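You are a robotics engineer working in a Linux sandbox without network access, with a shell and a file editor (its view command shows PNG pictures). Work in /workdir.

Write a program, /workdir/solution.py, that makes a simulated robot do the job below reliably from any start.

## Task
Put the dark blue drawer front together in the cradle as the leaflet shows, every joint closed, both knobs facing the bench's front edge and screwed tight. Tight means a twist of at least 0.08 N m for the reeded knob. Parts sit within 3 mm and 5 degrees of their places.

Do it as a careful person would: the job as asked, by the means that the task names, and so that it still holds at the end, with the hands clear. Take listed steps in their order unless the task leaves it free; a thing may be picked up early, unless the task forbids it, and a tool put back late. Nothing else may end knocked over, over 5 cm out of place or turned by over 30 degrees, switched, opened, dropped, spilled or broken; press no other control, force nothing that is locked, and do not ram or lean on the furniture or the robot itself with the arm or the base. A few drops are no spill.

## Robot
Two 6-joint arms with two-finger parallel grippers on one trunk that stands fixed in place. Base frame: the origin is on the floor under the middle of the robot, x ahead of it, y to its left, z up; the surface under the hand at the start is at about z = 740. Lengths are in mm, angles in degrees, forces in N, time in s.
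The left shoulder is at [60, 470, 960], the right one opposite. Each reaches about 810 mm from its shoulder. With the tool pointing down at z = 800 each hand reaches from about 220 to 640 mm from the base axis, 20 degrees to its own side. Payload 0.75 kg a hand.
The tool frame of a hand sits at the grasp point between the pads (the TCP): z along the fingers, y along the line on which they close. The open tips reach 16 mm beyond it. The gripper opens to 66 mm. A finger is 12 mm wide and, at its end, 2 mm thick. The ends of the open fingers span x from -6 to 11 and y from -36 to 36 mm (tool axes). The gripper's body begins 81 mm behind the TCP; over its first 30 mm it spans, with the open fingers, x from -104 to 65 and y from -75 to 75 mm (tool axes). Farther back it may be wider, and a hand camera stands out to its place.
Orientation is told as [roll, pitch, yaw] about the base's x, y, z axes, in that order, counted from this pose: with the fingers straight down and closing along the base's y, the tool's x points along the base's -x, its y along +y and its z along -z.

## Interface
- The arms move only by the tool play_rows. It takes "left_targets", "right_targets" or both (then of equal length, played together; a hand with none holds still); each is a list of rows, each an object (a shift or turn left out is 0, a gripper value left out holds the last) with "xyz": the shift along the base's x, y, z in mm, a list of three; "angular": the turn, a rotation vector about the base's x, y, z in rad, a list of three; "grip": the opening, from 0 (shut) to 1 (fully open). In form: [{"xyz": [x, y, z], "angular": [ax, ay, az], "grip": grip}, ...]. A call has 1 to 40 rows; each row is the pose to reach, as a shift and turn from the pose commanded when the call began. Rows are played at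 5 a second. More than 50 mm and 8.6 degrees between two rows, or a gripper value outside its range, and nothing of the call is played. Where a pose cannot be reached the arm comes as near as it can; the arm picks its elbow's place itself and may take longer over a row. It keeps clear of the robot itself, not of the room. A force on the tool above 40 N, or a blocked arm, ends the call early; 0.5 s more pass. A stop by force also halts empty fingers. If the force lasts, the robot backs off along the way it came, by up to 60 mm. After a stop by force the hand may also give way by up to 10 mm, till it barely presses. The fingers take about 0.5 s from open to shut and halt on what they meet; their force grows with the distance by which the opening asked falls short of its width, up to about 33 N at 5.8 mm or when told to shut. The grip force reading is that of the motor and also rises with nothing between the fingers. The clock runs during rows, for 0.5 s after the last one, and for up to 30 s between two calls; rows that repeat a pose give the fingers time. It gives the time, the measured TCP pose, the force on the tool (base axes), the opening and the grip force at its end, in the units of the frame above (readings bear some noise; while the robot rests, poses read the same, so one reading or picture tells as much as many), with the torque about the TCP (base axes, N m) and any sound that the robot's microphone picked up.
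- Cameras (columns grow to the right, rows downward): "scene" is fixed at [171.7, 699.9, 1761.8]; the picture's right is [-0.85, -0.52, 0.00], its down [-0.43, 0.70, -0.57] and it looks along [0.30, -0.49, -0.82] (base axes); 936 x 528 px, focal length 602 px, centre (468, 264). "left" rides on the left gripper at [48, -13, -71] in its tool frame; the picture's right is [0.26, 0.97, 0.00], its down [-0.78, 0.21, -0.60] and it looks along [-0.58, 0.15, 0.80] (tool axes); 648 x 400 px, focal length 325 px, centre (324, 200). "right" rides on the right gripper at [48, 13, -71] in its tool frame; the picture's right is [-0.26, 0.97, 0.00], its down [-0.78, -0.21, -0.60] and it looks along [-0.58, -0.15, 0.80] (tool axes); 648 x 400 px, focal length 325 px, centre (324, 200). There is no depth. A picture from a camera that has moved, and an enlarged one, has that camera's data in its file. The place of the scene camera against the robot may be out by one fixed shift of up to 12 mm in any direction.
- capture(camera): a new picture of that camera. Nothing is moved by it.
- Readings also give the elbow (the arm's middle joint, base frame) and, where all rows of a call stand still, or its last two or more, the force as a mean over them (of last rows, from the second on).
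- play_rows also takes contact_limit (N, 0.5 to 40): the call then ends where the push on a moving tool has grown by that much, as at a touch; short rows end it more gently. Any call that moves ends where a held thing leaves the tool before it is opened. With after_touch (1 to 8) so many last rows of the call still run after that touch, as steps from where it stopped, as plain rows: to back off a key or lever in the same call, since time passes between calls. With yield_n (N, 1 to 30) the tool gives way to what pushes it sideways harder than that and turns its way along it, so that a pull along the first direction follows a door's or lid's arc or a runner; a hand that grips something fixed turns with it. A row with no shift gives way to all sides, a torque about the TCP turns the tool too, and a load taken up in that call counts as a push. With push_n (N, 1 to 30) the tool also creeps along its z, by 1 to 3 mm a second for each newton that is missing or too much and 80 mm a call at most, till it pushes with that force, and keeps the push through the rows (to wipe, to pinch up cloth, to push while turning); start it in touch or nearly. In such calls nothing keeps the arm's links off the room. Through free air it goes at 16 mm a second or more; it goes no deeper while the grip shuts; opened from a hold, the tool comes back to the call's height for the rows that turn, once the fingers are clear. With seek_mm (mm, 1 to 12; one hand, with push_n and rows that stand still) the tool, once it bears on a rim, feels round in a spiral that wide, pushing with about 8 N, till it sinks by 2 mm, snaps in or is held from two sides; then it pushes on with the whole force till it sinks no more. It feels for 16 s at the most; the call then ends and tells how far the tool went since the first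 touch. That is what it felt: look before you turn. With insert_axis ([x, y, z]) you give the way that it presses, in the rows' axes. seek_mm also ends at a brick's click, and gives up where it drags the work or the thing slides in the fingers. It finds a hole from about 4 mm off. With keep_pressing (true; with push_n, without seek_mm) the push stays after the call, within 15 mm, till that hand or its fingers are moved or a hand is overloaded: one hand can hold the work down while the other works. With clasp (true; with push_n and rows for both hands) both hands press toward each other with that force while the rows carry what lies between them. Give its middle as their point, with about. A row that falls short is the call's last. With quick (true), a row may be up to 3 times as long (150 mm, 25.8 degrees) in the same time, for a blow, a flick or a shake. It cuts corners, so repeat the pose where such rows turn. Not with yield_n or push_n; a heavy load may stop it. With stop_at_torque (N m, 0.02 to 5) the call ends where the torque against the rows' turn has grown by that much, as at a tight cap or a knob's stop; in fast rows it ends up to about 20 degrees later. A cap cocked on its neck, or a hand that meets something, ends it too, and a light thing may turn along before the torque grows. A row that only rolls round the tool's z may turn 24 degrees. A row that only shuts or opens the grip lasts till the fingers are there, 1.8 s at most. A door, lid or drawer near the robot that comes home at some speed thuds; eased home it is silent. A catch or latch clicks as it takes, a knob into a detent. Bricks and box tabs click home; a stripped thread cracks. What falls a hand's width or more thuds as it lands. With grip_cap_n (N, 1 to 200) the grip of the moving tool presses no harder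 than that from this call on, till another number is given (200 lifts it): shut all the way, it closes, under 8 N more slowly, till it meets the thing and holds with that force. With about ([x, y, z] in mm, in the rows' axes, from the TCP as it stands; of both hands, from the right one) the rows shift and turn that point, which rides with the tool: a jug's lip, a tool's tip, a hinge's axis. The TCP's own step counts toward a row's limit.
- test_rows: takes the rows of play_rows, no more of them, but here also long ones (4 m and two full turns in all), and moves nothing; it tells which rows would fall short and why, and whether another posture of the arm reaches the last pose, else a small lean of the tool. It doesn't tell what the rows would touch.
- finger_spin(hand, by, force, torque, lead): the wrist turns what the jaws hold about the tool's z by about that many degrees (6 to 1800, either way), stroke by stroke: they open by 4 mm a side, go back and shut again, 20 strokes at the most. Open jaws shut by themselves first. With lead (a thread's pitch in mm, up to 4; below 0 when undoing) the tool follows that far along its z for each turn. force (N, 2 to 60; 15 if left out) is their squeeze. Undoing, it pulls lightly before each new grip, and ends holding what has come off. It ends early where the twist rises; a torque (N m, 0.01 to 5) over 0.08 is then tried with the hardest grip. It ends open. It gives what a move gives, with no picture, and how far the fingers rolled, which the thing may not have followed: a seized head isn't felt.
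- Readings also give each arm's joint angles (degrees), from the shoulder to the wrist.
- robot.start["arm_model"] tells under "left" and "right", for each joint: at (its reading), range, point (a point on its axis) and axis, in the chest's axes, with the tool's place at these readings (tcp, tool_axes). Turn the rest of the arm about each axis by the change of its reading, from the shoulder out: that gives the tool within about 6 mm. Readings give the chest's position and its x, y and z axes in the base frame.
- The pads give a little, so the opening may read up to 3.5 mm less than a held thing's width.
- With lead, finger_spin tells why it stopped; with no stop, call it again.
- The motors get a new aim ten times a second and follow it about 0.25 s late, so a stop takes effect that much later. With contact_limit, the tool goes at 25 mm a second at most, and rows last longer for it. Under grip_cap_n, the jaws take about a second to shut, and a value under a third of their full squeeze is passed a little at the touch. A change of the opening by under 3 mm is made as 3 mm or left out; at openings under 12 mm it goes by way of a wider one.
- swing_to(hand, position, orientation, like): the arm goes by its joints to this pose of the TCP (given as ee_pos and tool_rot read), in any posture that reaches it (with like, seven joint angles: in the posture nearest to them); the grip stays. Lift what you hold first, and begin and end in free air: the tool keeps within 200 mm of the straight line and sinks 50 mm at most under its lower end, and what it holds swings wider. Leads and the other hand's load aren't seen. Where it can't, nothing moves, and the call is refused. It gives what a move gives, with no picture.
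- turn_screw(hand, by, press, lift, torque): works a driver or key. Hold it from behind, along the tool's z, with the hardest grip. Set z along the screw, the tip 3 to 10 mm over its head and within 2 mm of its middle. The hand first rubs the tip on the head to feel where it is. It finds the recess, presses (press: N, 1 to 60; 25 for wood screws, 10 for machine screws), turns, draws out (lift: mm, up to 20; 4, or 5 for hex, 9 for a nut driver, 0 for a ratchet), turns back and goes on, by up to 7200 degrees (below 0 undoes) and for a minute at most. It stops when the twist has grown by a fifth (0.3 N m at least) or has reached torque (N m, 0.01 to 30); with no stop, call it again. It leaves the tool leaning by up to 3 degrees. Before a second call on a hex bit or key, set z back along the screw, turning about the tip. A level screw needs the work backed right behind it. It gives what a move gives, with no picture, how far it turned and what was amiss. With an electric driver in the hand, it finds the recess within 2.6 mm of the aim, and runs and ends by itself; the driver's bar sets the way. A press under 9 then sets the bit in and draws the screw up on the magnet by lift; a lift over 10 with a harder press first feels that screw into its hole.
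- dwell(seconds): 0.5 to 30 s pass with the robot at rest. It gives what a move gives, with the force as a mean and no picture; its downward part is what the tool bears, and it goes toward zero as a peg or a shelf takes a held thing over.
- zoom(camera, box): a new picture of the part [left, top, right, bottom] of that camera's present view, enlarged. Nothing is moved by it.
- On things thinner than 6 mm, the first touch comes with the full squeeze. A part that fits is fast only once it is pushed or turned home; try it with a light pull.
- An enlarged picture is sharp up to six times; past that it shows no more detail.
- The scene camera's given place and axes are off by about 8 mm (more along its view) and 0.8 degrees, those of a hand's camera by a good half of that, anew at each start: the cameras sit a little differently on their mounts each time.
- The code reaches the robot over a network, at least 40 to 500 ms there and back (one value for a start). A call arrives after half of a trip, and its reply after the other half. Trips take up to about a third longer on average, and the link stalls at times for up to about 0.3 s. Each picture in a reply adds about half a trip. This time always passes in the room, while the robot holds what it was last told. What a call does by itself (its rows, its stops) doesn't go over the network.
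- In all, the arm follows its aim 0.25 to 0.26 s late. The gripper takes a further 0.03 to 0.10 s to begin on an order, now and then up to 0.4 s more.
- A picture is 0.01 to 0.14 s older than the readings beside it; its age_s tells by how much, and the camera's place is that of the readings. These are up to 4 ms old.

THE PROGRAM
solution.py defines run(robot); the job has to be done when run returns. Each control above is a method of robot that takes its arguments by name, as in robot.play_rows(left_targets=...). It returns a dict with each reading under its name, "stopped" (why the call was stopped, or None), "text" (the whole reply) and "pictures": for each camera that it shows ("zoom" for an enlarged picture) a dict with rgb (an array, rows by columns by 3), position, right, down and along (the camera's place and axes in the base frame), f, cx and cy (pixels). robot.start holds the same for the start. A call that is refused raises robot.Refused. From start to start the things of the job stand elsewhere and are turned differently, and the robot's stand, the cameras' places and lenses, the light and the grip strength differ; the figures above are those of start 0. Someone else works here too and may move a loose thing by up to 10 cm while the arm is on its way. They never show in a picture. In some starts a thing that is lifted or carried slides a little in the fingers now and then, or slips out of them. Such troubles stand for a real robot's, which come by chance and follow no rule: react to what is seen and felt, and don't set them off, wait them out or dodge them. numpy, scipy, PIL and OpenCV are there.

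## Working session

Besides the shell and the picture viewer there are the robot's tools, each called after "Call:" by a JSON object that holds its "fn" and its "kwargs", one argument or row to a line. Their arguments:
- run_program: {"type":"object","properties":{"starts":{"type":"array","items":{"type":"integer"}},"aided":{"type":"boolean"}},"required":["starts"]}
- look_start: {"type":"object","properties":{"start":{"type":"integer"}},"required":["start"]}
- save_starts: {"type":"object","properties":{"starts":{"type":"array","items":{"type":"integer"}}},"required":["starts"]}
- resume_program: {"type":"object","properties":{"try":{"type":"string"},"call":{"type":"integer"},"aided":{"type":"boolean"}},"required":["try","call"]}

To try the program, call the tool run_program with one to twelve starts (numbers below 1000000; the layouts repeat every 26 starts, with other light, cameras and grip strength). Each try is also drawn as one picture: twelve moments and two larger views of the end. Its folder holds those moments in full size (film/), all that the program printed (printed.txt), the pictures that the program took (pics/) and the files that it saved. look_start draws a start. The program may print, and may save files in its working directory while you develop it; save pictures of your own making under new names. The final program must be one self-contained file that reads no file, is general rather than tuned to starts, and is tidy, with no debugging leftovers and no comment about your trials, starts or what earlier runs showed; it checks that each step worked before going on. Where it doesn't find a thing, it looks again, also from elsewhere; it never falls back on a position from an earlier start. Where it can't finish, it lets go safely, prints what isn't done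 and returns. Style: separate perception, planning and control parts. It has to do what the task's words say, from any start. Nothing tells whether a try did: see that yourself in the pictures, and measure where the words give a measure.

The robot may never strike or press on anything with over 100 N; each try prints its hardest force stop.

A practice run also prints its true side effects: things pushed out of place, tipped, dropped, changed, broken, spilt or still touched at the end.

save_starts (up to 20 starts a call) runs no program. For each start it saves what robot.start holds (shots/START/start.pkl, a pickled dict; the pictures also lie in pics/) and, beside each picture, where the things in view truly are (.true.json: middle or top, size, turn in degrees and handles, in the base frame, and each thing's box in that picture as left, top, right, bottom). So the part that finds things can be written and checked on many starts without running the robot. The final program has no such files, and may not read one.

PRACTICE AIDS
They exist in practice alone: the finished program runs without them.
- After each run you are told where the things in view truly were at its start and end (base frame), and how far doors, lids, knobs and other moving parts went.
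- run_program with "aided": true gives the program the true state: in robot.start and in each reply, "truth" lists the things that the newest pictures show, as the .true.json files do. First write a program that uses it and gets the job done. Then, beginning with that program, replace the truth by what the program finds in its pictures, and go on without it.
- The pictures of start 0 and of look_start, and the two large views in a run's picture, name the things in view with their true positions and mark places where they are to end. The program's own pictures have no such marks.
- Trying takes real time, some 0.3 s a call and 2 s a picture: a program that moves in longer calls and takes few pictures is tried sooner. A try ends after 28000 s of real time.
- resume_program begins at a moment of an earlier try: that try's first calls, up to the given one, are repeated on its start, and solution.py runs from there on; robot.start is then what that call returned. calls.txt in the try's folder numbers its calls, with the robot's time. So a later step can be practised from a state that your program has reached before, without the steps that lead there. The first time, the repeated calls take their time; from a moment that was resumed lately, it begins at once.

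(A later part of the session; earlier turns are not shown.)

Call:
{"fn": "run_program", "kwargs": {
  "starts": [32,33,37,41,43,48,49,50,51,35,36,39],
  "aided": true
}}

```text
start 32: the program ran to its end; ended at 2384 s after 1711 calls; force stops 5, the hardest at 63 N; side effects: none; picture: runs/026_start32/film.png
truly, at the start (base frame, mm): frame rail middle [417.0, 91.0, 762.0], turned -91.0 degrees; frame rail middle [340.0, 168.0, 750.0], turned -96.0 degrees; frame stile middle [331.0, 477.0, 750.0], turned 8.0 degrees; frame muntin middle [415.0, 498.0, 750.0], turned 10.0 degrees; frame stile middle [548.0, 370.0, 750.0], turned 13.0 degrees; infill panel middle [455.0, -197.0, 764.0], turned -103.0 degrees; infill panel middle [586.0, 33.0, 750.0], turned 100.0 degrees; reeded knob middle [438.0, 632.0, 754.0], turned -72.0 degrees; reeded knob middle [602.0, -216.0, 754.0], turned -175.0 degrees
truly, at the end (base frame, mm): frame rail middle [471.0, 141.0, 775.0], turned -90.0 degrees; frame rail middle [571.0, 144.0, 750.0], turned -87.0 degrees; frame stile middle [464.0, 298.0, 847.0], turned -90.0 degrees; frame muntin middle [464.0, 141.0, 847.0], turned -90.0 degrees; frame stile middle [464.0, -17.0, 847.0], turned 90.0 degrees; infill panel middle [458.0, 63.0, 846.0], turned 90.0 degrees; infill panel middle [458.0, 220.0, 846.0], turned -90.0 degrees; reeded knob middle [446.0, 220.0, 844.0], turned -148.0 degrees; reeded knob middle [446.0, 63.0, 844.0], turned -105.0 degrees
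Setback: the right knob doesn't get tight
Setback: the right knob doesn't get tight
Setback: the top rail isn't home
Setback: the rail isn't where it should be
Setback: the rail isn't where it should be
Setback: the rail isn't where it should be
Setback: the rail isn't where it should be
Not done: top rail

start 33: the program ran to its end; ended at 1020 s after 732 calls; force stops 0; side effects: none; picture: runs/026_start33/film.png
truly, at the start (base frame, mm): frame rail middle [435.0, 2.0, 762.0], turned -91.0 degrees; frame rail middle [366.0, 44.0, 750.0], turned -91.0 degrees; frame stile middle [388.0, 325.0, 750.0], turned -6.0 degrees; frame muntin middle [461.0, 335.0, 750.0], turned -4.0 degrees; frame stile middle [552.0, 334.0, 750.0], turned 13.0 degrees; infill panel middle [415.0, -263.0, 764.0], turned -90.0 degrees; infill panel middle [577.0, -331.0, 759.0], turned -177.0 degrees; reeded knob middle [392.0, 538.0, 754.0], turned 125.0 degrees; reeded knob middle [420.0, -407.0, 754.0], turned 89.0 degrees
truly, at the end (base frame, mm): frame rail middle [521.0, 41.0, 774.0], turned -90.0 degrees; frame rail middle [522.0, 41.0, 920.0], turned -90.0 degrees; frame stile middle [522.0, -116.0, 847.0], turned 90.0 degrees; frame muntin middle [522.0, 41.0, 847.0], turned -90.0 degrees; frame stile middle [522.0, 199.0, 847.0], turned -90.0 degrees; infill panel middle [516.0, -36.0, 846.0], turned -90.0 degrees; infill panel middle [515.0, 121.0, 846.0], turned -90.0 degrees; reeded knob middle [503.0, 121.0, 846.0], turned 90.0 degrees; reeded knob middle [503.0, -36.0, 846.0], turned 90.0 degrees
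The drawer front is done.

start 37: the program ran to its end; ended at 1155 s after 787 calls; force stops 0; side effects: none; picture: runs/026_start37/film.png
truly, at the start (base frame, mm): frame rail middle [403.0, 101.0, 762.0], turned -96.0 degrees; frame rail middle [310.0, 117.0, 750.0], turned -88.0 degrees; frame stile middle [330.0, 413.0, 750.0], turned -8.0 degrees; frame muntin middle [412.0, 427.0, 750.0], turned 8.0 degrees; frame stile middle [510.0, 419.0, 750.0], turned -24.0 degrees; infill panel middle [538.0, -282.0, 760.0], turned 100.0 degrees; infill panel middle [604.0, 65.0, 750.0], turned 12.0 degrees; reeded knob middle [475.0, 590.0, 754.0], turned -144.0 degrees; reeded knob middle [329.0, -455.0, 754.0], turned -138.0 degrees
truly, at the end (base frame, mm): frame rail middle [472.0, 91.0, 774.0], turned -90.0 degrees; frame rail middle [472.0, 91.0, 920.0], turned -90.0 degrees; frame stile middle [472.0, 249.0, 847.0], turned -90.0 degrees; frame muntin middle [472.0, 91.0, 847.0], turned -90.0 degrees; frame stile middle [472.0, -66.0, 847.0], turned 90.0 degrees; infill panel middle [466.0, 14.0, 846.0], turned -90.0 degrees; infill panel middle [466.0, 171.0, 846.0], turned -90.0 degrees; reeded knob middle [453.0, 171.0, 846.0], turned -90.0 degrees; reeded knob middle [453.0, 14.0, 846.0], turned -90.0 degrees
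The drawer front is done.

start 41: the program ran to its end; ended at 1166 s after 693 calls; force stops 0; side effects: none; picture: runs/026_start41/film.png
truly, at the start (base frame, mm): frame rail middle [384.0, 45.0, 762.0], turned -91.0 degrees; frame rail middle [327.0, 87.0, 750.0], turned -91.0 degrees; frame stile middle [314.0, 416.0, 750.0], turned 3.0 degrees; frame muntin middle [397.0, 408.0, 750.0], turned -2.0 degrees; frame stile middle [481.0, 432.0, 750.0], turned -9.0 degrees; infill panel middle [612.0, -183.0, 757.0], turned 12.0 degrees; infill panel middle [599.0, 39.0, 750.0], turned -83.0 degrees; reeded knob middle [461.0, 557.0, 754.0], turned 83.0 degrees; reeded knob middle [354.0, -406.0, 754.0], turned 179.0 degrees; leaflet middle [695.0, 476.0, 873.0], turned -108.0 degrees
truly, at the end (base frame, mm): frame rail middle [471.0, 91.0, 774.0], turned -90.0 degrees; frame rail middle [472.0, 92.0, 920.0], turned -90.0 degrees; frame stile middle [472.0, 249.0, 847.0], turned -90.0 degrees; frame muntin middle [472.0, 91.0, 847.0], turned 90.0 degrees; frame stile middle [472.0, -66.0, 847.0], turned 90.0 degrees; infill panel middle [465.0, 12.0, 846.0], turned 90.0 degrees; infill panel middle [465.0, 171.0, 846.0], turned 90.0 degrees; reeded knob middle [453.0, 171.0, 846.0], turned 90.0 degrees; reeded knob middle [453.0, 12.0, 846.0], turned 90.0 degrees; leaflet middle [695.0, 476.0, 873.0], turned -108.0 degrees
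The drawer front is done.

start 43: the program ran to its end; ended at 1387 s after 898 calls; force stops 0; side effects: none; picture: runs/026_start43/film.png
truly, at the start (base frame, mm): frame rail middle [600.0, 159.0, 762.0], turned 74.0 degrees; frame rail middle [365.0, 112.0, 750.0], turned -95.0 degrees; frame stile middle [320.0, 387.0, 750.0], turned 0.0 degrees; frame muntin middle [393.0, 400.0, 750.0], turned -7.0 degrees; frame stile middle [522.0, 445.0, 750.0], turned 6.0 degrees; infill panel middle [354.0, -201.0, 764.0], turned 10.0 degrees; infill panel middle [592.0, -159.0, 758.0], turned 104.0 degrees; reeded knob middle [439.0, 533.0, 754.0], turned -100.0 degrees; reeded knob middle [402.0, -359.0, 754.0], turned -5.0 degrees
truly, at the end (base frame, mm): frame rail middle [471.0, 91.0, 774.0], turned 90.0 degrees; frame rail middle [472.0, 91.0, 920.0], turned -90.0 degrees; frame stile middle [472.0, -66.0, 847.0], turned 90.0 degrees; frame muntin middle [472.0, 91.0, 847.0], turned 90.0 degrees; frame stile middle [472.0, 249.0, 847.0], turned -90.0 degrees; infill panel middle [466.0, 13.0, 846.0], turned -90.0 degrees; infill panel middle [466.0, 171.0, 846.0], turned 90.0 degrees; reeded knob middle [453.0, 171.0, 846.0], turned 90.0 degrees; reeded knob middle [453.0, 13.0, 846.0], turned -90.0 degrees
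The drawer front is done.

start 48: the program ran to its end; ended at 1046 s after 754 calls; force stops 0; side effects: none; picture: runs/026_start48/film.png
truly, at the start (base frame, mm): frame rail middle [387.0, 83.0, 762.0], turned -91.0 degrees; frame rail middle [316.0, 51.0, 750.0], turned -90.0 degrees; frame stile middle [315.0, 365.0, 750.0], turned -5.0 degrees; frame muntin middle [398.0, 365.0, 750.0], turned 9.0 degrees; frame stile middle [500.0, 415.0, 750.0], turned 7.0 degrees; infill panel middle [365.0, -213.0, 764.0], turned -90.0 degrees; infill panel middle [603.0, 58.0, 750.0], turned -171.0 degrees; reeded knob middle [379.0, 576.0, 754.0], turned 165.0 degrees; reeded knob middle [419.0, -369.0, 754.0], turned 92.0 degrees
truly, at the end (base frame, mm): frame rail middle [471.0, 91.0, 774.0], turned -90.0 degrees; frame rail middle [472.0, 91.0, 920.0], turned -90.0 degrees; frame stile middle [472.0, -66.0, 847.0], turned 90.0 degrees; frame muntin middle [472.0, 91.0, 847.0], turned -90.0 degrees; frame stile middle [472.0, 249.0, 847.0], turned -90.0 degrees; infill panel middle [465.0, 13.0, 846.0], turned -90.0 degrees; infill panel middle [465.0, 170.0, 846.0], turned -90.0 degrees; reeded knob middle [453.0, 170.0, 846.0], turned -90.0 degrees; reeded knob middle [453.0, 13.0, 846.0], turned 90.0 degrees; leaflet middle [706.0, 468.0, 873.0], turned -94.0 degrees
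The drawer front is done.

start 49: the program ran to its end; ended at 3282 s after 2339 calls; force stops 9, the hardest at 63 N; side effects: none; picture: runs/026_start49/film.png
truly, at the start (base frame, mm): frame rail middle [411.0, -13.0, 762.0], turned -90.0 degrees; frame rail middle [336.0, 0.0, 750.0], turned -89.0 degrees; frame stile middle [322.0, 303.0, 750.0], turned 4.0 degrees; frame muntin middle [428.0, 277.0, 750.0], turned -4.0 degrees; frame stile middle [533.0, 311.0, 750.0], turned 0.0 degrees; infill panel middle [353.0, -293.0, 764.0], turned 12.0 degrees; infill panel middle [533.0, -38.0, 759.0], turned -96.0 degrees; reeded knob middle [393.0, 508.0, 754.0], turned -58.0 degrees; reeded knob middle [512.0, -404.0, 754.0], turned 102.0 degrees
truly, at the end (base frame, mm): frame rail middle [471.0, -9.0, 775.0], turned -90.0 degrees; frame rail middle [457.0, -9.0, 920.0], turned -90.0 degrees; frame stile middle [464.0, -167.0, 847.0], turned 90.0 degrees; frame muntin middle [464.0, -9.0, 847.0], turned -90.0 degrees; frame stile middle [464.0, 148.0, 847.0], turned -90.0 degrees; infill panel middle [458.0, -88.0, 846.0], turned -90.0 degrees; infill panel middle [458.0, 69.0, 846.0], turned -90.0 degrees; reeded knob middle [446.0, 69.0, 844.0], turned -91.0 degrees; reeded knob middle [446.0, -88.0, 844.0], turned 107.0 degrees
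Setback: the hand doesn't get to the rail
Setback: the rail isn't where it should be
Setback: the right arm can't reach
Setback: the left knob doesn't get tight
Setback: the left knob doesn't get tight
Setback: the left knob doesn't get tight
Setback: the left knob doesn't get tight
Not done: left knob

start 50: the program ran to its end; ended at 3475 s after 2262 calls; force stops 2, the hardest at 60 N; side effects: none; picture: runs/026_start50/film.png
truly, at the start (base frame, mm): frame rail middle [394.0, 118.0, 762.0], turned -85.0 degrees; frame rail middle [320.0, 106.0, 750.0], turned -89.0 degrees; frame stile middle [315.0, 426.0, 750.0], turned 1.0 degrees; frame muntin middle [403.0, 399.0, 750.0], turned 0.0 degrees; frame stile middle [475.0, 386.0, 750.0], turned -3.0 degrees; infill panel middle [419.0, -188.0, 764.0], turned 70.0 degrees; infill panel middle [606.0, -174.0, 758.0], turned -35.0 degrees; reeded knob middle [478.0, 506.0, 754.0], turned 159.0 degrees; reeded knob middle [411.0, -347.0, 754.0], turned 102.0 degrees; leaflet middle [721.0, 341.0, 873.0], turned -71.0 degrees
truly, at the end (base frame, mm): frame rail middle [472.0, 91.0, 774.0], turned -90.0 degrees; frame rail middle [472.0, 91.0, 920.0], turned -90.0 degrees; frame stile middle [472.0, 249.0, 847.0], turned -90.0 degrees; frame muntin middle [472.0, 91.0, 847.0], turned -90.0 degrees; frame stile middle [472.0, -66.0, 847.0], turned 90.0 degrees; infill panel middle [466.0, 14.0, 846.0], turned 90.0 degrees; infill panel middle [466.0, 171.0, 846.0], turned -90.0 degrees; reeded knob middle [453.0, 171.0, 846.0], turned 90.0 degrees; reeded knob middle [411.0, -347.0, 754.0], turned 102.0 degrees
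Setback: the arm was stopped: stopped in row 1 (left hand): the force on the tool passed its limit at 40 N (the readings are from after the stop); the commanded pose is now the measured one
Setback: the left knob doesn't get tight
Setback: the left knob doesn't get tight
Setback: the left knob doesn't get tight
Setback: the left knob doesn't get tight
Setback: the left knob doesn't get tight
Setback: SVD did not converge
Not done: left knob, right knob

start 51: the program ran to its end; ended at 1240 s after 910 calls; force stops 0; side effects: none; picture: runs/026_start51/film.png
truly, at the start (base frame, mm): frame rail middle [460.0, 58.0, 762.0], turned 94.0 degrees; frame rail middle [375.0, 105.0, 750.0], turned -88.0 degrees; frame stile middle [373.0, 394.0, 750.0], turned -1.0 degrees; frame muntin middle [484.0, 393.0, 750.0], turned 16.0 degrees; frame stile middle [641.0, 321.0, 750.0], turned 21.0 degrees; infill panel middle [415.0, -213.0, 764.0], turned -90.0 degrees; infill panel middle [664.0, -210.0, 757.0], turned 48.0 degrees; reeded knob middle [503.0, 503.0, 754.0], turned -25.0 degrees; reeded knob middle [375.0, -323.0, 754.0], turned -97.0 degrees
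truly, at the end (base frame, mm): frame rail middle [522.0, 91.0, 774.0], turned 90.0 degrees; frame rail middle [522.0, 91.0, 920.0], turned -90.0 degrees; frame stile middle [522.0, 248.0, 847.0], turned -90.0 degrees; frame muntin middle [522.0, 91.0, 847.0], turned -90.0 degrees; frame stile middle [522.0, -67.0, 847.0], turned 90.0 degrees; infill panel middle [516.0, 12.0, 846.0], turned 90.0 degrees; infill panel middle [516.0, 170.0, 846.0], turned 90.0 degrees; reeded knob middle [503.0, 170.0, 846.0], turned -90.0 degrees; reeded knob middle [503.0, 12.0, 846.0], turned -90.0 degrees
The drawer front is done.

start 35: the program ran to its end; ended at 1093 s after 844 calls; force stops 0; side effects: none; picture: runs/026_start35/film.png
truly, at the start (base frame, mm): frame rail middle [395.0, 163.0, 762.0], turned 91.0 degrees; frame rail middle [327.0, 151.0, 750.0], turned -89.0 degrees; frame stile middle [315.0, 439.0, 750.0], turned 7.0 degrees; frame muntin middle [395.0, 437.0, 750.0], turned -1.0 degrees; frame stile middle [477.0, 463.0, 750.0], turned -2.0 degrees; infill panel middle [400.0, -155.0, 764.0], turned -118.0 degrees; infill panel middle [580.0, -102.0, 759.0], turned 8.0 degrees; reeded knob middle [337.0, 638.0, 754.0], turned -62.0 degrees; reeded knob middle [451.0, -320.0, 754.0], turned 112.0 degrees; leaflet middle [632.0, 497.0, 873.0], turned -91.0 degrees
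truly, at the end (base frame, mm): frame rail middle [471.0, 139.0, 774.0], turned -90.0 degrees; frame rail middle [471.0, 139.0, 920.0], turned -90.0 degrees; frame stile middle [471.0, 297.0, 847.0], turned -90.0 degrees; frame muntin middle [471.0, 139.0, 847.0], turned -90.0 degrees; frame stile middle [472.0, -18.0, 847.0], turned 90.0 degrees; infill panel middle [465.0, 60.0, 846.0], turned -90.0 degrees; infill panel middle [465.0, 217.0, 846.0], turned -90.0 degrees; reeded knob middle [452.0, 217.0, 846.0], turned 91.0 degrees; reeded knob middle [453.0, 60.0, 846.0], turned -90.0 degrees; leaflet middle [632.0, 497.0, 873.0], turned -91.0 degrees
Setback: the knob isn't where it should be
The drawer front is done.

start 36: the program ran to its end; ended at 423 s after 303 calls; force stops 0; side effects: none; picture: runs/026_start36/film.png
truly, at the start (base frame, mm): frame rail middle [398.0, 28.0, 762.0], turned -91.0 degrees; frame rail middle [320.0, 26.0, 750.0], turned -86.0 degrees; frame stile middle [312.0, 314.0, 750.0], turned 5.0 degrees; frame muntin middle [397.0, 296.0, 750.0], turned -10.0 degrees; frame stile middle [521.0, 290.0, 750.0], turned 19.0 degrees; infill panel middle [365.0, -313.0, 764.0], turned -90.0 degrees; infill panel middle [565.0, -81.0, 757.0], turned -49.0 degrees; reeded knob middle [466.0, 447.0, 754.0], turned -78.0 degrees; reeded knob middle [346.0, -447.0, 754.0], turned 9.0 degrees; leaflet middle [722.0, 370.0, 873.0], turned -98.0 degrees
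truly, at the end (base frame, mm): frame rail middle [472.0, -11.0, 774.0], turned -90.0 degrees; frame rail middle [320.0, 26.0, 750.0], turned -86.0 degrees; frame stile middle [473.0, -168.0, 847.0], turned 90.0 degrees; frame muntin middle [587.0, 294.0, 750.0], turned 170.0 degrees; frame stile middle [472.0, 147.0, 847.0], turned -90.0 degrees; infill panel middle [365.0, -313.0, 764.0], turned -90.0 degrees; infill panel middle [472.0, -534.0, 750.0], turned -34.0 degrees; reeded knob middle [466.0, 447.0, 754.0], turned -78.0 degrees; reeded knob middle [346.0, -447.0, 754.0], turned 9.0 degrees
Setback: the upright isn't where it should be
Setback: the upright isn't where it should be
Setback: the upright isn't where it should be
Setback: no part for the muntin can be taken
Setback: no part for the muntin can be taken
Setback: no part for the muntin can be taken
Setback: no part for the muntin can be taken
Not done: muntin, left panel, right panel, top rail, left knob, right knob

start 39: the program ran to its end; ended at 929 s after 713 calls; force stops 0; side effects: none; picture: runs/026_start39/film.png
truly, at the start (base frame, mm): frame rail middle [399.0, -107.0, 762.0], turned -89.0 degrees; frame rail middle [315.0, -156.0, 750.0], turned -92.0 degrees; frame stile middle [334.0, 197.0, 750.0], turned 3.0 degrees; frame muntin middle [403.0, 238.0, 750.0], turned 0.0 degrees; frame stile middle [515.0, 206.0, 750.0], turned -16.0 degrees; infill panel middle [476.0, -563.0, 750.0], turned 161.0 degrees; infill panel middle [572.0, -278.0, 756.0], turned 80.0 degrees; reeded knob middle [472.0, 333.0, 754.0], turned 50.0 degrees; reeded knob middle [446.0, -351.0, 754.0], turned 110.0 degrees; leaflet middle [711.0, 207.0, 873.0], turned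 -99.0 degrees
truly, at the end (base frame, mm): frame rail middle [471.0, -109.0, 775.0], turned -90.0 degrees; frame rail middle [457.0, -109.0, 920.0], turned -90.0 degrees; frame stile middle [464.0, -266.0, 847.0], turned 90.0 degrees; frame muntin middle [464.0, -109.0, 847.0], turned 90.0 degrees; frame stile middle [464.0, 49.0, 847.0], turned -90.0 degrees; infill panel middle [458.0, -187.0, 846.0], turned -90.0 degrees; infill panel middle [458.0, -31.0, 846.0], turned 90.0 degrees; reeded knob middle [441.0, -31.0, 844.0], turned -87.0 degrees; reeded knob middle [446.0, -187.0, 844.0], turned -82.0 degrees
Setback: the bottom rail isn't home
Setback: the upright isn't where it should be
Setback: the upright isn't where it should be
Setback: the left arm can't reach
Setback: the knob isn't where it should be
Setback: no part for the left knob can be taken
Setback: no part for the left knob can be taken
Not done: left knob
```

```bash
cd /workdir; cat br.sh lg.sh; grep -nE "TIGHTEN|SETBACK|INSERT|INSPECT|STEADY|!|RESEAT|PICK|TIGHT" runs/026_start32/log.txt | cut -c1-200 | sed -n 14,120p
```

```text
#!/bin/bash
# br.sh NNN: brief logs of a batch
for d in /workdir/runs/$1_start*; do echo "== $(basename $d)"; grep '^\[' $d/log.txt | grep "${G:-SETBACK\|RESEAT\|STEADY\|PICK\|PASS\|LAY\|INSERT\|!\|GONE\|survey\|TIGHT\|PRESS\|INSPECT\|END\|CRASH}" | sed -E 's/ at\[.*\] cost/ c/; s/ q \[[^]]*\]//; s/(survey tied [0-9]+ of [0-9]+).*(\[[^]]*\] [0-9]+s)/\1 \2/' | cut -c1-${W:-200}; done
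#!/bin/bash
# lg.sh dir [pattern]: the log without tracebacks
grep -v '^ \|^$\|^<' /workdir/runs/$1/log.txt | grep -v checkpoint | cut -c1-${W:-170}
230:[336 429] PICK rail 72 right w45 at[-10.  31.   0.] z[ 0.8 -0.6  0. ] x[0.6 0.8 0. ] cost 4.1 q [ 60.  53.  62.  22.  35. -38.] top rail
241:[359 467] INSERT top rail left cost 0.0 q [ 36.  28.  67.  10.  74. 123.]
278:[412 508] PICK knob 48 left w30 at[-30.  -3.   0.] z[ 0.9  0.3 -0. ] x[ 0.3 -0.9  0. ] cost 0.2 q [-15.  36.  88. -14.  71. 140.] left knob
284:[423 526] INSERT left knob left cost 0.1 q [  51.   19.  136. -133.   56.   13.]
323:[481 582] TIGHTEN left knob
324:[484 596] STEADY right w20 at[  0. 125. -10.] z[ 0.  -0.6  0.8] x[ 0.  -0.8 -0.6] cost 2.0
415:[597 756] TIGHT False
437:[619 780] TIGHT True
442:[632 807] INSPECT [] ['top rail'] 2.1 [-0.8 -0.7 -0.5] [-0.7 -1.3  1.2] [-0.2 -0.4  0.1] [-1.1 -0.1 -0.2] [-1.4  0.8 -1. ] [-0.8 -1.  -1.4] [-2.1 -2.5  0.7] [-1.  -2.2 -1. ]
445:[633 809] PICK knob 70 right w30 at[-30.   1.  -2.] z[ 0.9 -0.2  0.3] x[ 0.3  0.5 -0.8] cost 6.3 q [24. 44. 71.  3. 46. -5.] right knob
450:[642 819] INSERT right knob right cost 1.3 q [ 72.  56.  56. -77.  68. -73.]
479:[685 873] TIGHTEN right knob
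480:[689 896] STEADY right w20 at[  0. 159. -14.] z[ 0.  -0.6  0.8] x[0.  0.8 0.6] cost 1.1
612:[893 1198]   ! play_rows stopped in row 16 (left hand): the force on the tool passed its limit at 63 N (the readings are from after the stop); the commanded pose is now the measured one | stops so
623:[905 1216]   ! play_rows stopped in row 16 (left hand): the force on the tool passed its limit at 55 N (the readings are from after the stop); the commanded pose is now the measured one | stops so
676:[973 1330] SETBACK Setback("the right knob doesn't get tight") ['tighten', 'screw']
681:[977 1336] INSPECT [] ['left panel', 'top rail', 'left knob', 'right knob'] 3.4 [-0.1  0.2  0.5] [ 0.7 -0.2  1.7] [-0.8 -0.6  1.3] [-1.2  0.   2. ] [ 3.2  2.5 -0.6] [ 1.7  0.1 -0.1] [-3.4 -0.6  0.
684:[978 1338] TIGHTEN right knob
685:[979 1342] STEADY right w20 at[  0. 125. -10.] z[ 0.  -0.6  0.8] x[ 0.  -0.8 -0.6] cost 1.0
743:[1078 1482]   ! play_rows stopped in row 16 (left hand): the held thing left the tool; the commanded pose is now the measured one | stops so far: 2, the hardest at 63 N stopped in row 16 (left han
851:[1238 1728]   ! play_rows stopped in row 16 (left hand): the held thing left the tool; the commanded pose is now the measured one | stops so far: 2, the hardest at 63 N stopped in row 16 (left han
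870:[1265 1768]   ! play_rows stopped in row 16 (left hand): the held thing left the tool; the commanded pose is now the measured one | stops so far: 2, the hardest at 63 N stopped in row 16 (left han
885:[1294 1812] SETBACK Setback("the right knob doesn't get tight") ['tighten', 'screw']
890:[1298 1822] INSPECT ['bottom rail', 'top rail'] ['left stile', 'right stile', 'muntin', 'left panel', 'top rail', 'left knob', 'right knob'] 16.3 [-1.2  0.3  1.2] [-10.6   2.4   2.3] [-7.2  0.1  2
893:[1299 1824] RESEAT top rail
984:[1429 1924] SETBACK Setback("the top rail isn't home") ['reseat', 'fit', 'check_home']
986:[1430 1927] RESEAT top rail
1003:[1462 1973] INSPECT [] ['right knob'] 0.6 [-0.4 -0.3  1.2] [-1.3  2.1  2.6] [-0.3 -0.6  1.3] [-0.1  1.1  1.2] [ 1.3  2.3 -2.4] [ 2.5 -0.7 -0.5] [-0.6  0.6 -0.4] [-0.8  0.5 -2.3] [-0.8 -0.2 -0.5]
1006:[1463 1974] TIGHTEN right knob
1007:[1465 1985] STEADY right w20 at[  0. 125. -10.] z[ 0.  -0.6  0.8] x[ 0.  -0.8 -0.6] cost 1.0
1048:[1531 2078]   ! play_rows stopped in row 16 (left hand): the force on the tool passed its limit at 48 N (the readings are from after the stop); the commanded pose is now the measured one | stops 
1071:[1559 2122]   ! play_rows stopped in row 16 (left hand): the held thing left the tool; the commanded pose is now the measured one | stops so far: 3, the hardest at 63 N stopped in row 16 (left ha
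1114:[1611 2200]   ! play_rows stopped in row 16 (left hand): the force on the tool passed its limit at 52 N (the readings are from after the stop); the commanded pose is now the measured one | stops 
1139:[1642 2245]   ! play_rows stopped in row 16 (left hand): the force on the tool passed its limit at 58 N (the readings are from after the stop); the commanded pose is now the measured one | stops 
1153:[1657 2263] TIGHT True
1156:[1670 2294] SETBACK Lost("the rail isn't where it should be") ['check_front', 'inspect', 'expect']
1159:[1675 2301] SETBACK Lost("the rail isn't where it should be") ['check_front', 'inspect', 'expect']
1163:[1692 2335] SETBACK Lost("the rail isn't where it should be") ['take_stock', 'identify', 'expect']
1167:[1709 2371] SETBACK Lost("the rail isn't where it should be") ['take_stock', 'identify', 'expect']
```

```bash
cd /workdir && sed -n 479,620p runs/026_start32/log.txt | grep -v "    lift" | sed -E "s/true \[.*\('kn'/kn/; s/\('ra.*F other/F/" | cut -c1-190
```

```text
[685 873] TIGHTEN right knob
[689 896] STEADY right w20 at[  0. 159. -14.] z[ 0.  -0.6  0.8] x[0.  0.8 0.6] cost 1.1
[692 902]     look rail 72 d12.7/7.0 76/109 3/82 57/59   ERR [ 1.9 -3.1  3.3]
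[695 904]     look rail 72 d3.9/0.5 97/126 80/90 81/91   ERR [ 0.3 -1.8  1.7]
[703 914]   steady miss [ 0.2 -0.8 -0.2] F [-3.8, 0.9, 19.4]
[704 914]     look knob 70 d1.5/0.7 50/50 48/57 51/60   ERR [-0.2 -0.6 -1. ]
[707 916]     look knob 70 d0.6/0.1 55/55 45/58 45/58   ERR [ 0.1 -0.9 -0.9]
[709 918]   knob lift 8.6 at [-4.7 -0.9 -0.8] kn, 453, 218, 846), ('pa', 466, 61, 846), ('pa', 466, 218, 846), F [-4.3, 1.3, 19.0]
[712 925]   twist [(39.0, 163), (0, 7)] 8 0.04 26.3 [444.3, 40.5, 860.7]
[714 926]     look knob 70 d0.8/0.4 39/40 63/69 64/69   ERR [-1.1  0.4 -0.7]
[716 928]   knob lift 8.7 at [-5.1 -1.6 -0.5] kn, 453, 218, 846), ('pa', 466, 218, 846), ('pa', 467, 59, 846), F [-2.1, 2.1, 19.3]
[719 935]   twist [(39.0, 163), (0, 7)] 8 0.04 26.8 [443.4, 40.4, 860.6]
[721 936]     look knob 70 d0.5/0.4 42/43 61/67 61/67   ERR [-0.6  0.3 -0.6]
[725 940]     settle [ 7.  -0.1  0.1] [ 1.1 -1.9 -0.6] [-0.5  1.5  0.2] [-0.6  1.1  0.8] [0.  0.2 0.7] F [-5.  9.  7.]
[725 940]   knob lift 8.2 at [-4.6 -1.7 -0.5] kn, 454, 218, 846), ('pa', 466, 218, 846), ('pa', 467, 59, 846), F [-1.4, 2.3, 20.8]
[728 947]   twist [(39.0, 163), (0, 7)] 8 0.03 26.6 [444.3, 41.6, 861.6]
[730 948]     look knob 70 d0.3/0.1 39/40 64/67   ERR [-1.2  0.3 -0.7]
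[733 951]     settle [7.6 0.3 0. ] [ 0.9 -1.  -2.3] [-0.5  0.8 -1. ] [0.3 0.2 1. ] F [-4.  8.  7.]
[733 951]   knob lift 7.9 at [-4.3 -1.7 -0.5] kn, 454, 218, 846), ('pa', 466, 218, 846), ('pa', 467, 59, 846), F [-1.7, 3.1, 20.5]
[736 958]   twist [(39.0, 163), (0, 7)] 8 0.05 26.6 [443.9, 41.5, 861.5]
[738 960]     look knob 70 d0.4/0.2 39/40 60/66 59/65   ERR [-0.9  0.4 -0.7]
[742 963]     settle [6.9 1.8 0.1] [ 0.7  1.3 -0.5] [-1.8  0.6  1.3] [-0.4 -0.7 -1.2] [ 0.   0.5 -0.4] F [ 3. -7. -8.]
[742 963]   knob lift 7.5 at [-4.  -1.5 -0.5] kn, 454, 217, 846), ('pa', 466, 218, 846), ('pa', 467, 59, 846), F [-1.1, 2.9, 20.2]
[745 970]   twist [(39.0, 163), (0, 7)] 8 0.00 26.5 [444.8, 40.8, 860.7]
[747 971]     look knob 70 d0.3/0.2 39/40 68/69   ERR [-0.6  0.4 -0.7]
[749 973]   knob lift 7.2 at [-3.7 -1.5 -0.5] kn, 454, 217, 846), ('pa', 466, 218, 846), ('pa', 467, 59, 846), F [-1.9, 2.7, 20.3]
[752 981]   twist [(39.0, 163), (0, 7)] 8 0.03 26.8 [443.9, 41.2, 860.9]
[754 982]     look knob 70 d0.4/0.2 39/40 65/68   ERR [-0.4  0.8 -0.7]
[755 983]   knob lift 7.0 at [-3.5 -1.1 -0.5] kn, 454, 217, 846), ('pa', 466, 218, 846), ('pa', 467, 59, 846), F [-2.3, 3.4, 20.2]
[758 991]   twist [(39.0, 163), (0, 7)] 8 0.03 27.4 [443.2, 41.9, 862.0]
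[760 992]     look knob 70 d1.5/0.1 41/42 63/68 64/69   ERR [-1.9  0.2 -0.7]
[762 994]   knob lift 6.4 at [-3.   0.2 -0.5] kn, 453, 217, 846), ('pa', 466, 61, 846), ('pa', 466, 218, 846), F [-2.4, 2.3, 20.2]
[765 1001]   twist [(39.0, 163), (0, 7)] 8 0.03 26.9 [444.0, 42.0, 860.4]
[767 1003]     look knob 70 d0.2/0.2 41/42 63/68 63/68   ERR [-1.6  0.3 -0.7]
[769 1005]   knob lift 6.3 at [-2.8  0.4 -0.6] kn, 453, 217, 846), ('pa', 466, 61, 846), ('pa', 466, 217, 846), F [-2.0, 2.5, 20.2]
[772 1012]   twist [(39.0, 163), (0, 7)] 8 0.04 28.3 [442.9, 42.3, 860.8]
[774 1013]     look knob 70 d0.3/0.4 42/43 63/67   ERR [-1.7  0.9 -0.7]
[777 1016]     settle [ 4.6 -0.   0. ] [-1.1 -1.1  0.3] [-1.  -0.1  1. ] [-0.  -0.9  0.7] F [-4.  8.  6.]
[777 1016]   knob lift 6.3 at [-2.8  0.1 -0.5] kn, 453, 217, 846), ('pa', 466, 60, 846), ('pa', 466, 217, 846), F [-2.1, 3.7, 19.4]
[780 1022]   twist [(39.0, 163), (0, 7)] 8 0.05 26.9 [445.5, 40.8, 860.9]
[782 1024]     look knob 70 d1.2/0.1 41/42 63/67   ERR [-2.2  0.8 -0.7]
[784 1026]   knob lift 5.8 at [-2.3 -1.  -0.5] kn, 453, 217, 846), ('pa', 466, 217, 846), ('pa', 467, 59, 846), F [-0.7, 2.8, 20.7]
[787 1033]   twist [(39.0, 163), (0, 7)] 8 0.03 27.1 [445.0, 41.1, 860.7]
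[789 1034]     look knob 70 d0.5/0.2 40/41 63/68 63/68   ERR [-1.7  0.1 -0.8]
[792 1037]     settle [ 5.4 -0.4  0.4] [ 0.1 -1.4  0.1] [ 1.6 -0.3  1.5] [-0.   0.6  0.1] F [ 3. -6. -4.]
[792 1037]   knob lift 5.3 at [-1.8 -0.8 -0.6] kn, 453, 217, 846), ('pa', 466, 60, 846), ('pa', 466, 217, 846), F [-1.7, 2.9, 19.8]
[795 1044]   twist [(39.0, 163), (0, 7)] 8 -0.00 29.2 [442.8, 41.3, 860.7]
[797 1045]     look knob 70 d0.6/0.3 42/43 64/67   ERR [-1.3  0.4 -0.9]
[800 1048]     settle [ 3.3  0.5 -0. ] [-0.9 -0.1 -1.1] [-1.1 -0.3 -0.7] [-0.5  0.4 -0.1] F [  3. -10.  -8.]
[800 1048]   knob lift 4.9 at [-1.5 -0.4 -0.7] kn, 453, 217, 846), ('pa', 466, 60, 846), ('pa', 466, 217, 846), F [-2.3, 2.7, 20.0]
[803 1055]   twist [(39.0, 163), (0, 7)] 8 0.05 28.8 [443.9, 40.9, 860.5]
[805 1056]     look knob 70 d0.4/0.1 42/43 63/67   ERR [-2.   0.1 -0.9]
[808 1059]     settle [ 4.1 -0.1 -0. ] [ 1.8 -0.4 -0.6] [1.  0.7 0.3] [ 0.1  0.  -0.5] F [ 2. -3. -4.]
[808 1059]   knob lift 4.6 at [-1.2 -0.6 -0.7] kn, 454, 60, 846), ('pa', 466, 60, 846), ('pa', 466, 217, 846), F [-1.1, 3.1, 19.9]
[809 1064]   twist [(39.0, 163), (0, 7)] 8 0.09 29.8 [439.0, 40.5, 860.8]
[810 1069]   twist [(39.0, 163), (0, 7)] 8 0.13 29.8 [439.1, 40.2, 860.8]
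[812 1070]     look knob 70 d0.3/0.1 49/50 60/66 60/66   ERR [-1.7  0.  -1. ]
[815 1073]     settle [-1.  -0.4  0.5] [-0.7 -0.6  2.1] [-0.6  0.5  1. ] [-0.3 -0.8  0.8] F [-3.  3.  4.]
[815 1073]   knob lift 4.3 at [-0.9 -0.7 -0.8] kn, 454, 60, 846), ('pa', 466, 60, 846), ('pa', 466, 217, 846), F [-0.7, 2.8, 19.8]
[816 1078]   twist [(39.0, 163), (0, 7)] 8 0.09 26.4 [449.0, 45.9, 865.3]
[818 1079]     look knob 70 d0.6/0.1 43/44 63/67   ERR [-2.1  0.5 -1. ]
[822 1082]     settle [ 3.4 -0.1 -0.1] [ 0.  -0.9 -1.9] [-1.1  1.6 -2.7] [-0.7  1.8 -2. ] [ 0.6 -0.7  0. ] F [-1.  1. -8.]
[822 1082]   knob lift 4.6 at [-1.3 -1.2 -0.8] kn, 454, 59, 846), ('pa', 466, 59, 846), ('pa', 466, 218, 846), F [-2.8, 3.0, 19.7]
[823 1087]   twist [(39.0, 163), (0, 7)] 8 0.17 29.8 [440.1, 38.9, 863.3]
[825 1088]     look knob 70 d0.9/0.4 58/60 59/61   ERR [-0.9  0.3 -0.9]
[829 1092]     settle [-0.2 -2.5  4.2] [1.3 0.4 2.7] [ 1.1  0.9 -0.2] [-0.6 -0.7 -1.9] [-0.5 -0.4 -0.2] F [ 2. -7. -9.]
[829 1092]   knob lift 3.8 at [-0.1 -1.4 -0.8] kn, 454, 217, 846), ('pa', 467, 59, 846), ('pa', 467, 217, 846), F [-1.8, 2.4, 18.8]
[830 1097]   twist [(39.0, 163), (0, 7)] 8 0.14 29.8 [439.5, 40.8, 862.2]
[832 1098]     look knob 70 d1.0/0.5 56/57 60/65 60/65   ERR [-1.1  0.5 -1.1]
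[836 1102]     settle [-0.4 -1.   4.1] [0.2 0.1 3.3] [ 0.2 -1.4  0.1] [-0.8  1.1 -2.1] [-0.2  0.6 -0.2] F [-2.  4.  0.]
[836 1102]   knob lift 3.9 at [-0.3 -0.4 -0.9] kn, 454, 217, 846), ('pa', 466, 217, 846), ('pa', 467, 60, 846), F [-3.2, 3.4, 18.7]
[837 1107]   twist [(39.0, 163), (0, 7)] 8 0.13 29.8 [440.4, 40.9, 861.3]
[839 1108]     look knob 70 d0.5/0.2 45/45 64/68   ERR [-1.5  0.7 -1. ]
[840 1109]   knob lift 4.3 at [-0.8 -0.1 -0.8] kn, 454, 60, 846), ('pa', 466, 217, 846), ('pa', 467, 60, 846), F [-1.5, 2.3, 19.3]
[841 1114]   twist [(39.0, 163), (0, 7)] 8 0.12 29.8 [439.8, 41.6, 862.4]
[843 1115]     look knob 70 d0.1/0.3 52/53 59/65 61/66   ERR [-1.4  0.7 -1. ]
[847 1118]     settle [-0.2 -0.9  3.5] [ 0.1 -0.3  1.7] [ 0.1  0.6 -1.7] [-0.  -0.3 -1.9] [-0.1  0.8 -0.4] F [ 1. -0. -6.]
[847 1118]   knob lift 4.3 at [-0.6 -0.1 -0.8] kn, 454, 217, 846), ('pa', 466, 217, 846), ('pa', 467, 60, 846), F [-1.3, 2.8, 18.3]
[848 1124]   twist [(39.0, 163), (0, 7)] 8 0.15 29.6 [438.5, 41.0, 861.6]
[850 1125]     look knob 70 d0.3/0.0 52/53 60/66 60/65   ERR [-1.2  1.  -1. ]
[852 1127]   knob lift 4.2 at [-0.4  0.2 -0.9] kn, 454, 217, 846), ('pa', 466, 217, 846), ('pa', 467, 60, 846), F [-2.2, 3.0, 20.3]
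[853 1132]   twist [(39.0, 163), (0, 7)] 8 0.20 26.6 [446.5, 46.2, 865.7]
[855 1133]     look knob 70 d1.3/0.5 40/41 58/64 57/64   ERR [-2.1  0.8 -1. ]
[858 1136]     settle [3.5 2.9 0.4] [-0.1 -0.4 -1.1] [2.5 0.6 0.3] [-0.4 -0.2  1.1] F [ 4. -7. -8.]
[858 1136]   knob lift 4.9 at [-1.4 -0.8 -0.8] kn, 454, 59, 846), ('pa', 466, 59, 846), ('pa', 466, 217, 846), F [-2.6, 3.4, 20.1]
[861 1143]   twist [(39.0, 163), (0, 7)] 8 0.11 27.7 [444.8, 44.1, 863.8]
[863 1144]     look knob 70 d0.3/0.1 40/41 62/67 63/67   ERR [-2.   0.6 -1. ]
[865 1146]   knob lift 4.7 at [-1.2 -1.1 -0.8] kn, 454, 59, 846), ('pa', 466, 59, 846), ('pa', 466, 217, 846), F [-2.2, 2.0, 20.4]
[868 1153]   twist [(39.0, 163), (0, 7)] 8 0.22 27.4 [445.6, 40.5, 860.9]
[870 1154]     look knob 70 d0.6/0.4 42/42 61/67 61/67   ERR [-1.5 -0.  -1.1]
[872 1156]   knob lift 4.2 at [-0.8 -0.7 -0.8] kn, 454, 60, 846), ('pa', 466, 60, 846), ('pa', 466, 217, 846), F [-1.4, 2.2, 19.5]
[873 1161]   twist [(39.0, 163), (0, 7)] 8 0.11 29.9 [440.2, 41.5, 862.2]
[875 1162]     look knob 70 d0.5/0.4 42/44 60/66 61/67   ERR [-1.2  0.5 -1.1]
[879 1166]     settle [ 0.7 -0.4  2.7] [ 1.4 -0.8  1.7] [-0.   1.5 -0.8] [-0.1 -0.1 -1.5] [ 0.6 -0.5  0.8] F [  4. -10.  -9.]
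[879 1166]   knob lift 3.9 at [-0.5 -0.3 -0.9] kn, 454, 60, 846), ('pa', 466, 217, 846), ('pa', 467, 60, 846), F [-1.0, 2.6, 19.9]
[880 1170]   twist [(39.0, 163), (0, 7)] 8 0.07 29.9 [439.8, 42.1, 861.4]
[881 1176]   twist [(39.0, 163), (0, 7)] 8 0.17 29.8 [437.6, 41.3, 862.8]
[883 1177]     look knob 70 d0.2/0.2 59/62 61/65   ERR [-1.   0.3 -1.2]
[884 1178]   knob lift 3.8 at [-0.2 -0.4 -1. ] kn, 454, 60, 846), ('pa', 466, 217, 846), ('pa', 467, 60, 846), F [-2.2, 3.7, 19.0]
[885 1183]   twist [(39.0, 163), (0, 7)] 8 0.21 26.2 [447.6, 47.1, 866.5]
[887 1184]     look knob 70 d1.0/0.3 41/41 61/66 60/65   ERR [-1.8  0.5 -1. ]
[888 1185]   knob lift 4.5 at [-1.  -1.2 -0.8] kn, 454, 59, 846), ('pa', 466, 59, 846), ('pa', 466, 217, 846), F [-2.2, 2.4, 18.8]
[889 1190]   twist [(39.0, 163), (0, 7)] 8 0.08 28.2 [443.9, 43.5, 863.6]
[891 1191]     look knob 70 d0.1/0.2 43/44 63/68 63/68   ERR [-0.9  0.4 -1.1]
[892 1192]   knob lift 4.6 at [-1.1 -1.2 -0.8] kn, 453, 217, 846), ('pa', 466, 59, 846), ('pa', 466, 217, 846), F [-0.8, 3.4, 18.4]
[893 1198]   ! play_rows stopped in row 16 (left hand): the force on the tool passed its limit at 63 N (the readings are from after the stop); the commanded pose is now the measured one | st
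[893 1198]   twist [(39.0, 163), (0, 7)] 8 0.04 19.1 [442.1, 62.0, 856.1]
[895 1199]     look knob 70 d1.5/0.2 62/62 51/55 52/56   ERR [-0.7  0.4  0.3]
[898 1202]     settle [-0.2 20.8 -5.4] [-2.2 -0.5 -3.9] [-0.7 -0.6 -2.2] [ 0.1 -0.5 -0.6] F [  4. -10. -10.]
[898 1202]   knob lift 3.1 at [ 1.1 -1.3 -0.8] kn, 455, 216, 846), ('pa', 468, 59, 846), ('pa', 468, 216, 846), F [-2.1, 0.4, 0.1]
[899 1206]   twist [(39.0, 163), (0, 7)] 8 0.13 29.8 [442.9, 40.8, 862.1]
[901 1208]     look knob 70 d0.4/0.2 41/42 60/68 61/68   ERR [-0.8  0.4 -0. ]
[904 1210]     settle [ 1.5 -0.3  1.7] [-0.1  2.9 -1.1] [-0.1 -0.8  1.8] [ 0.2 -0.2 -0.2] F [-1. -1.  4.]
```

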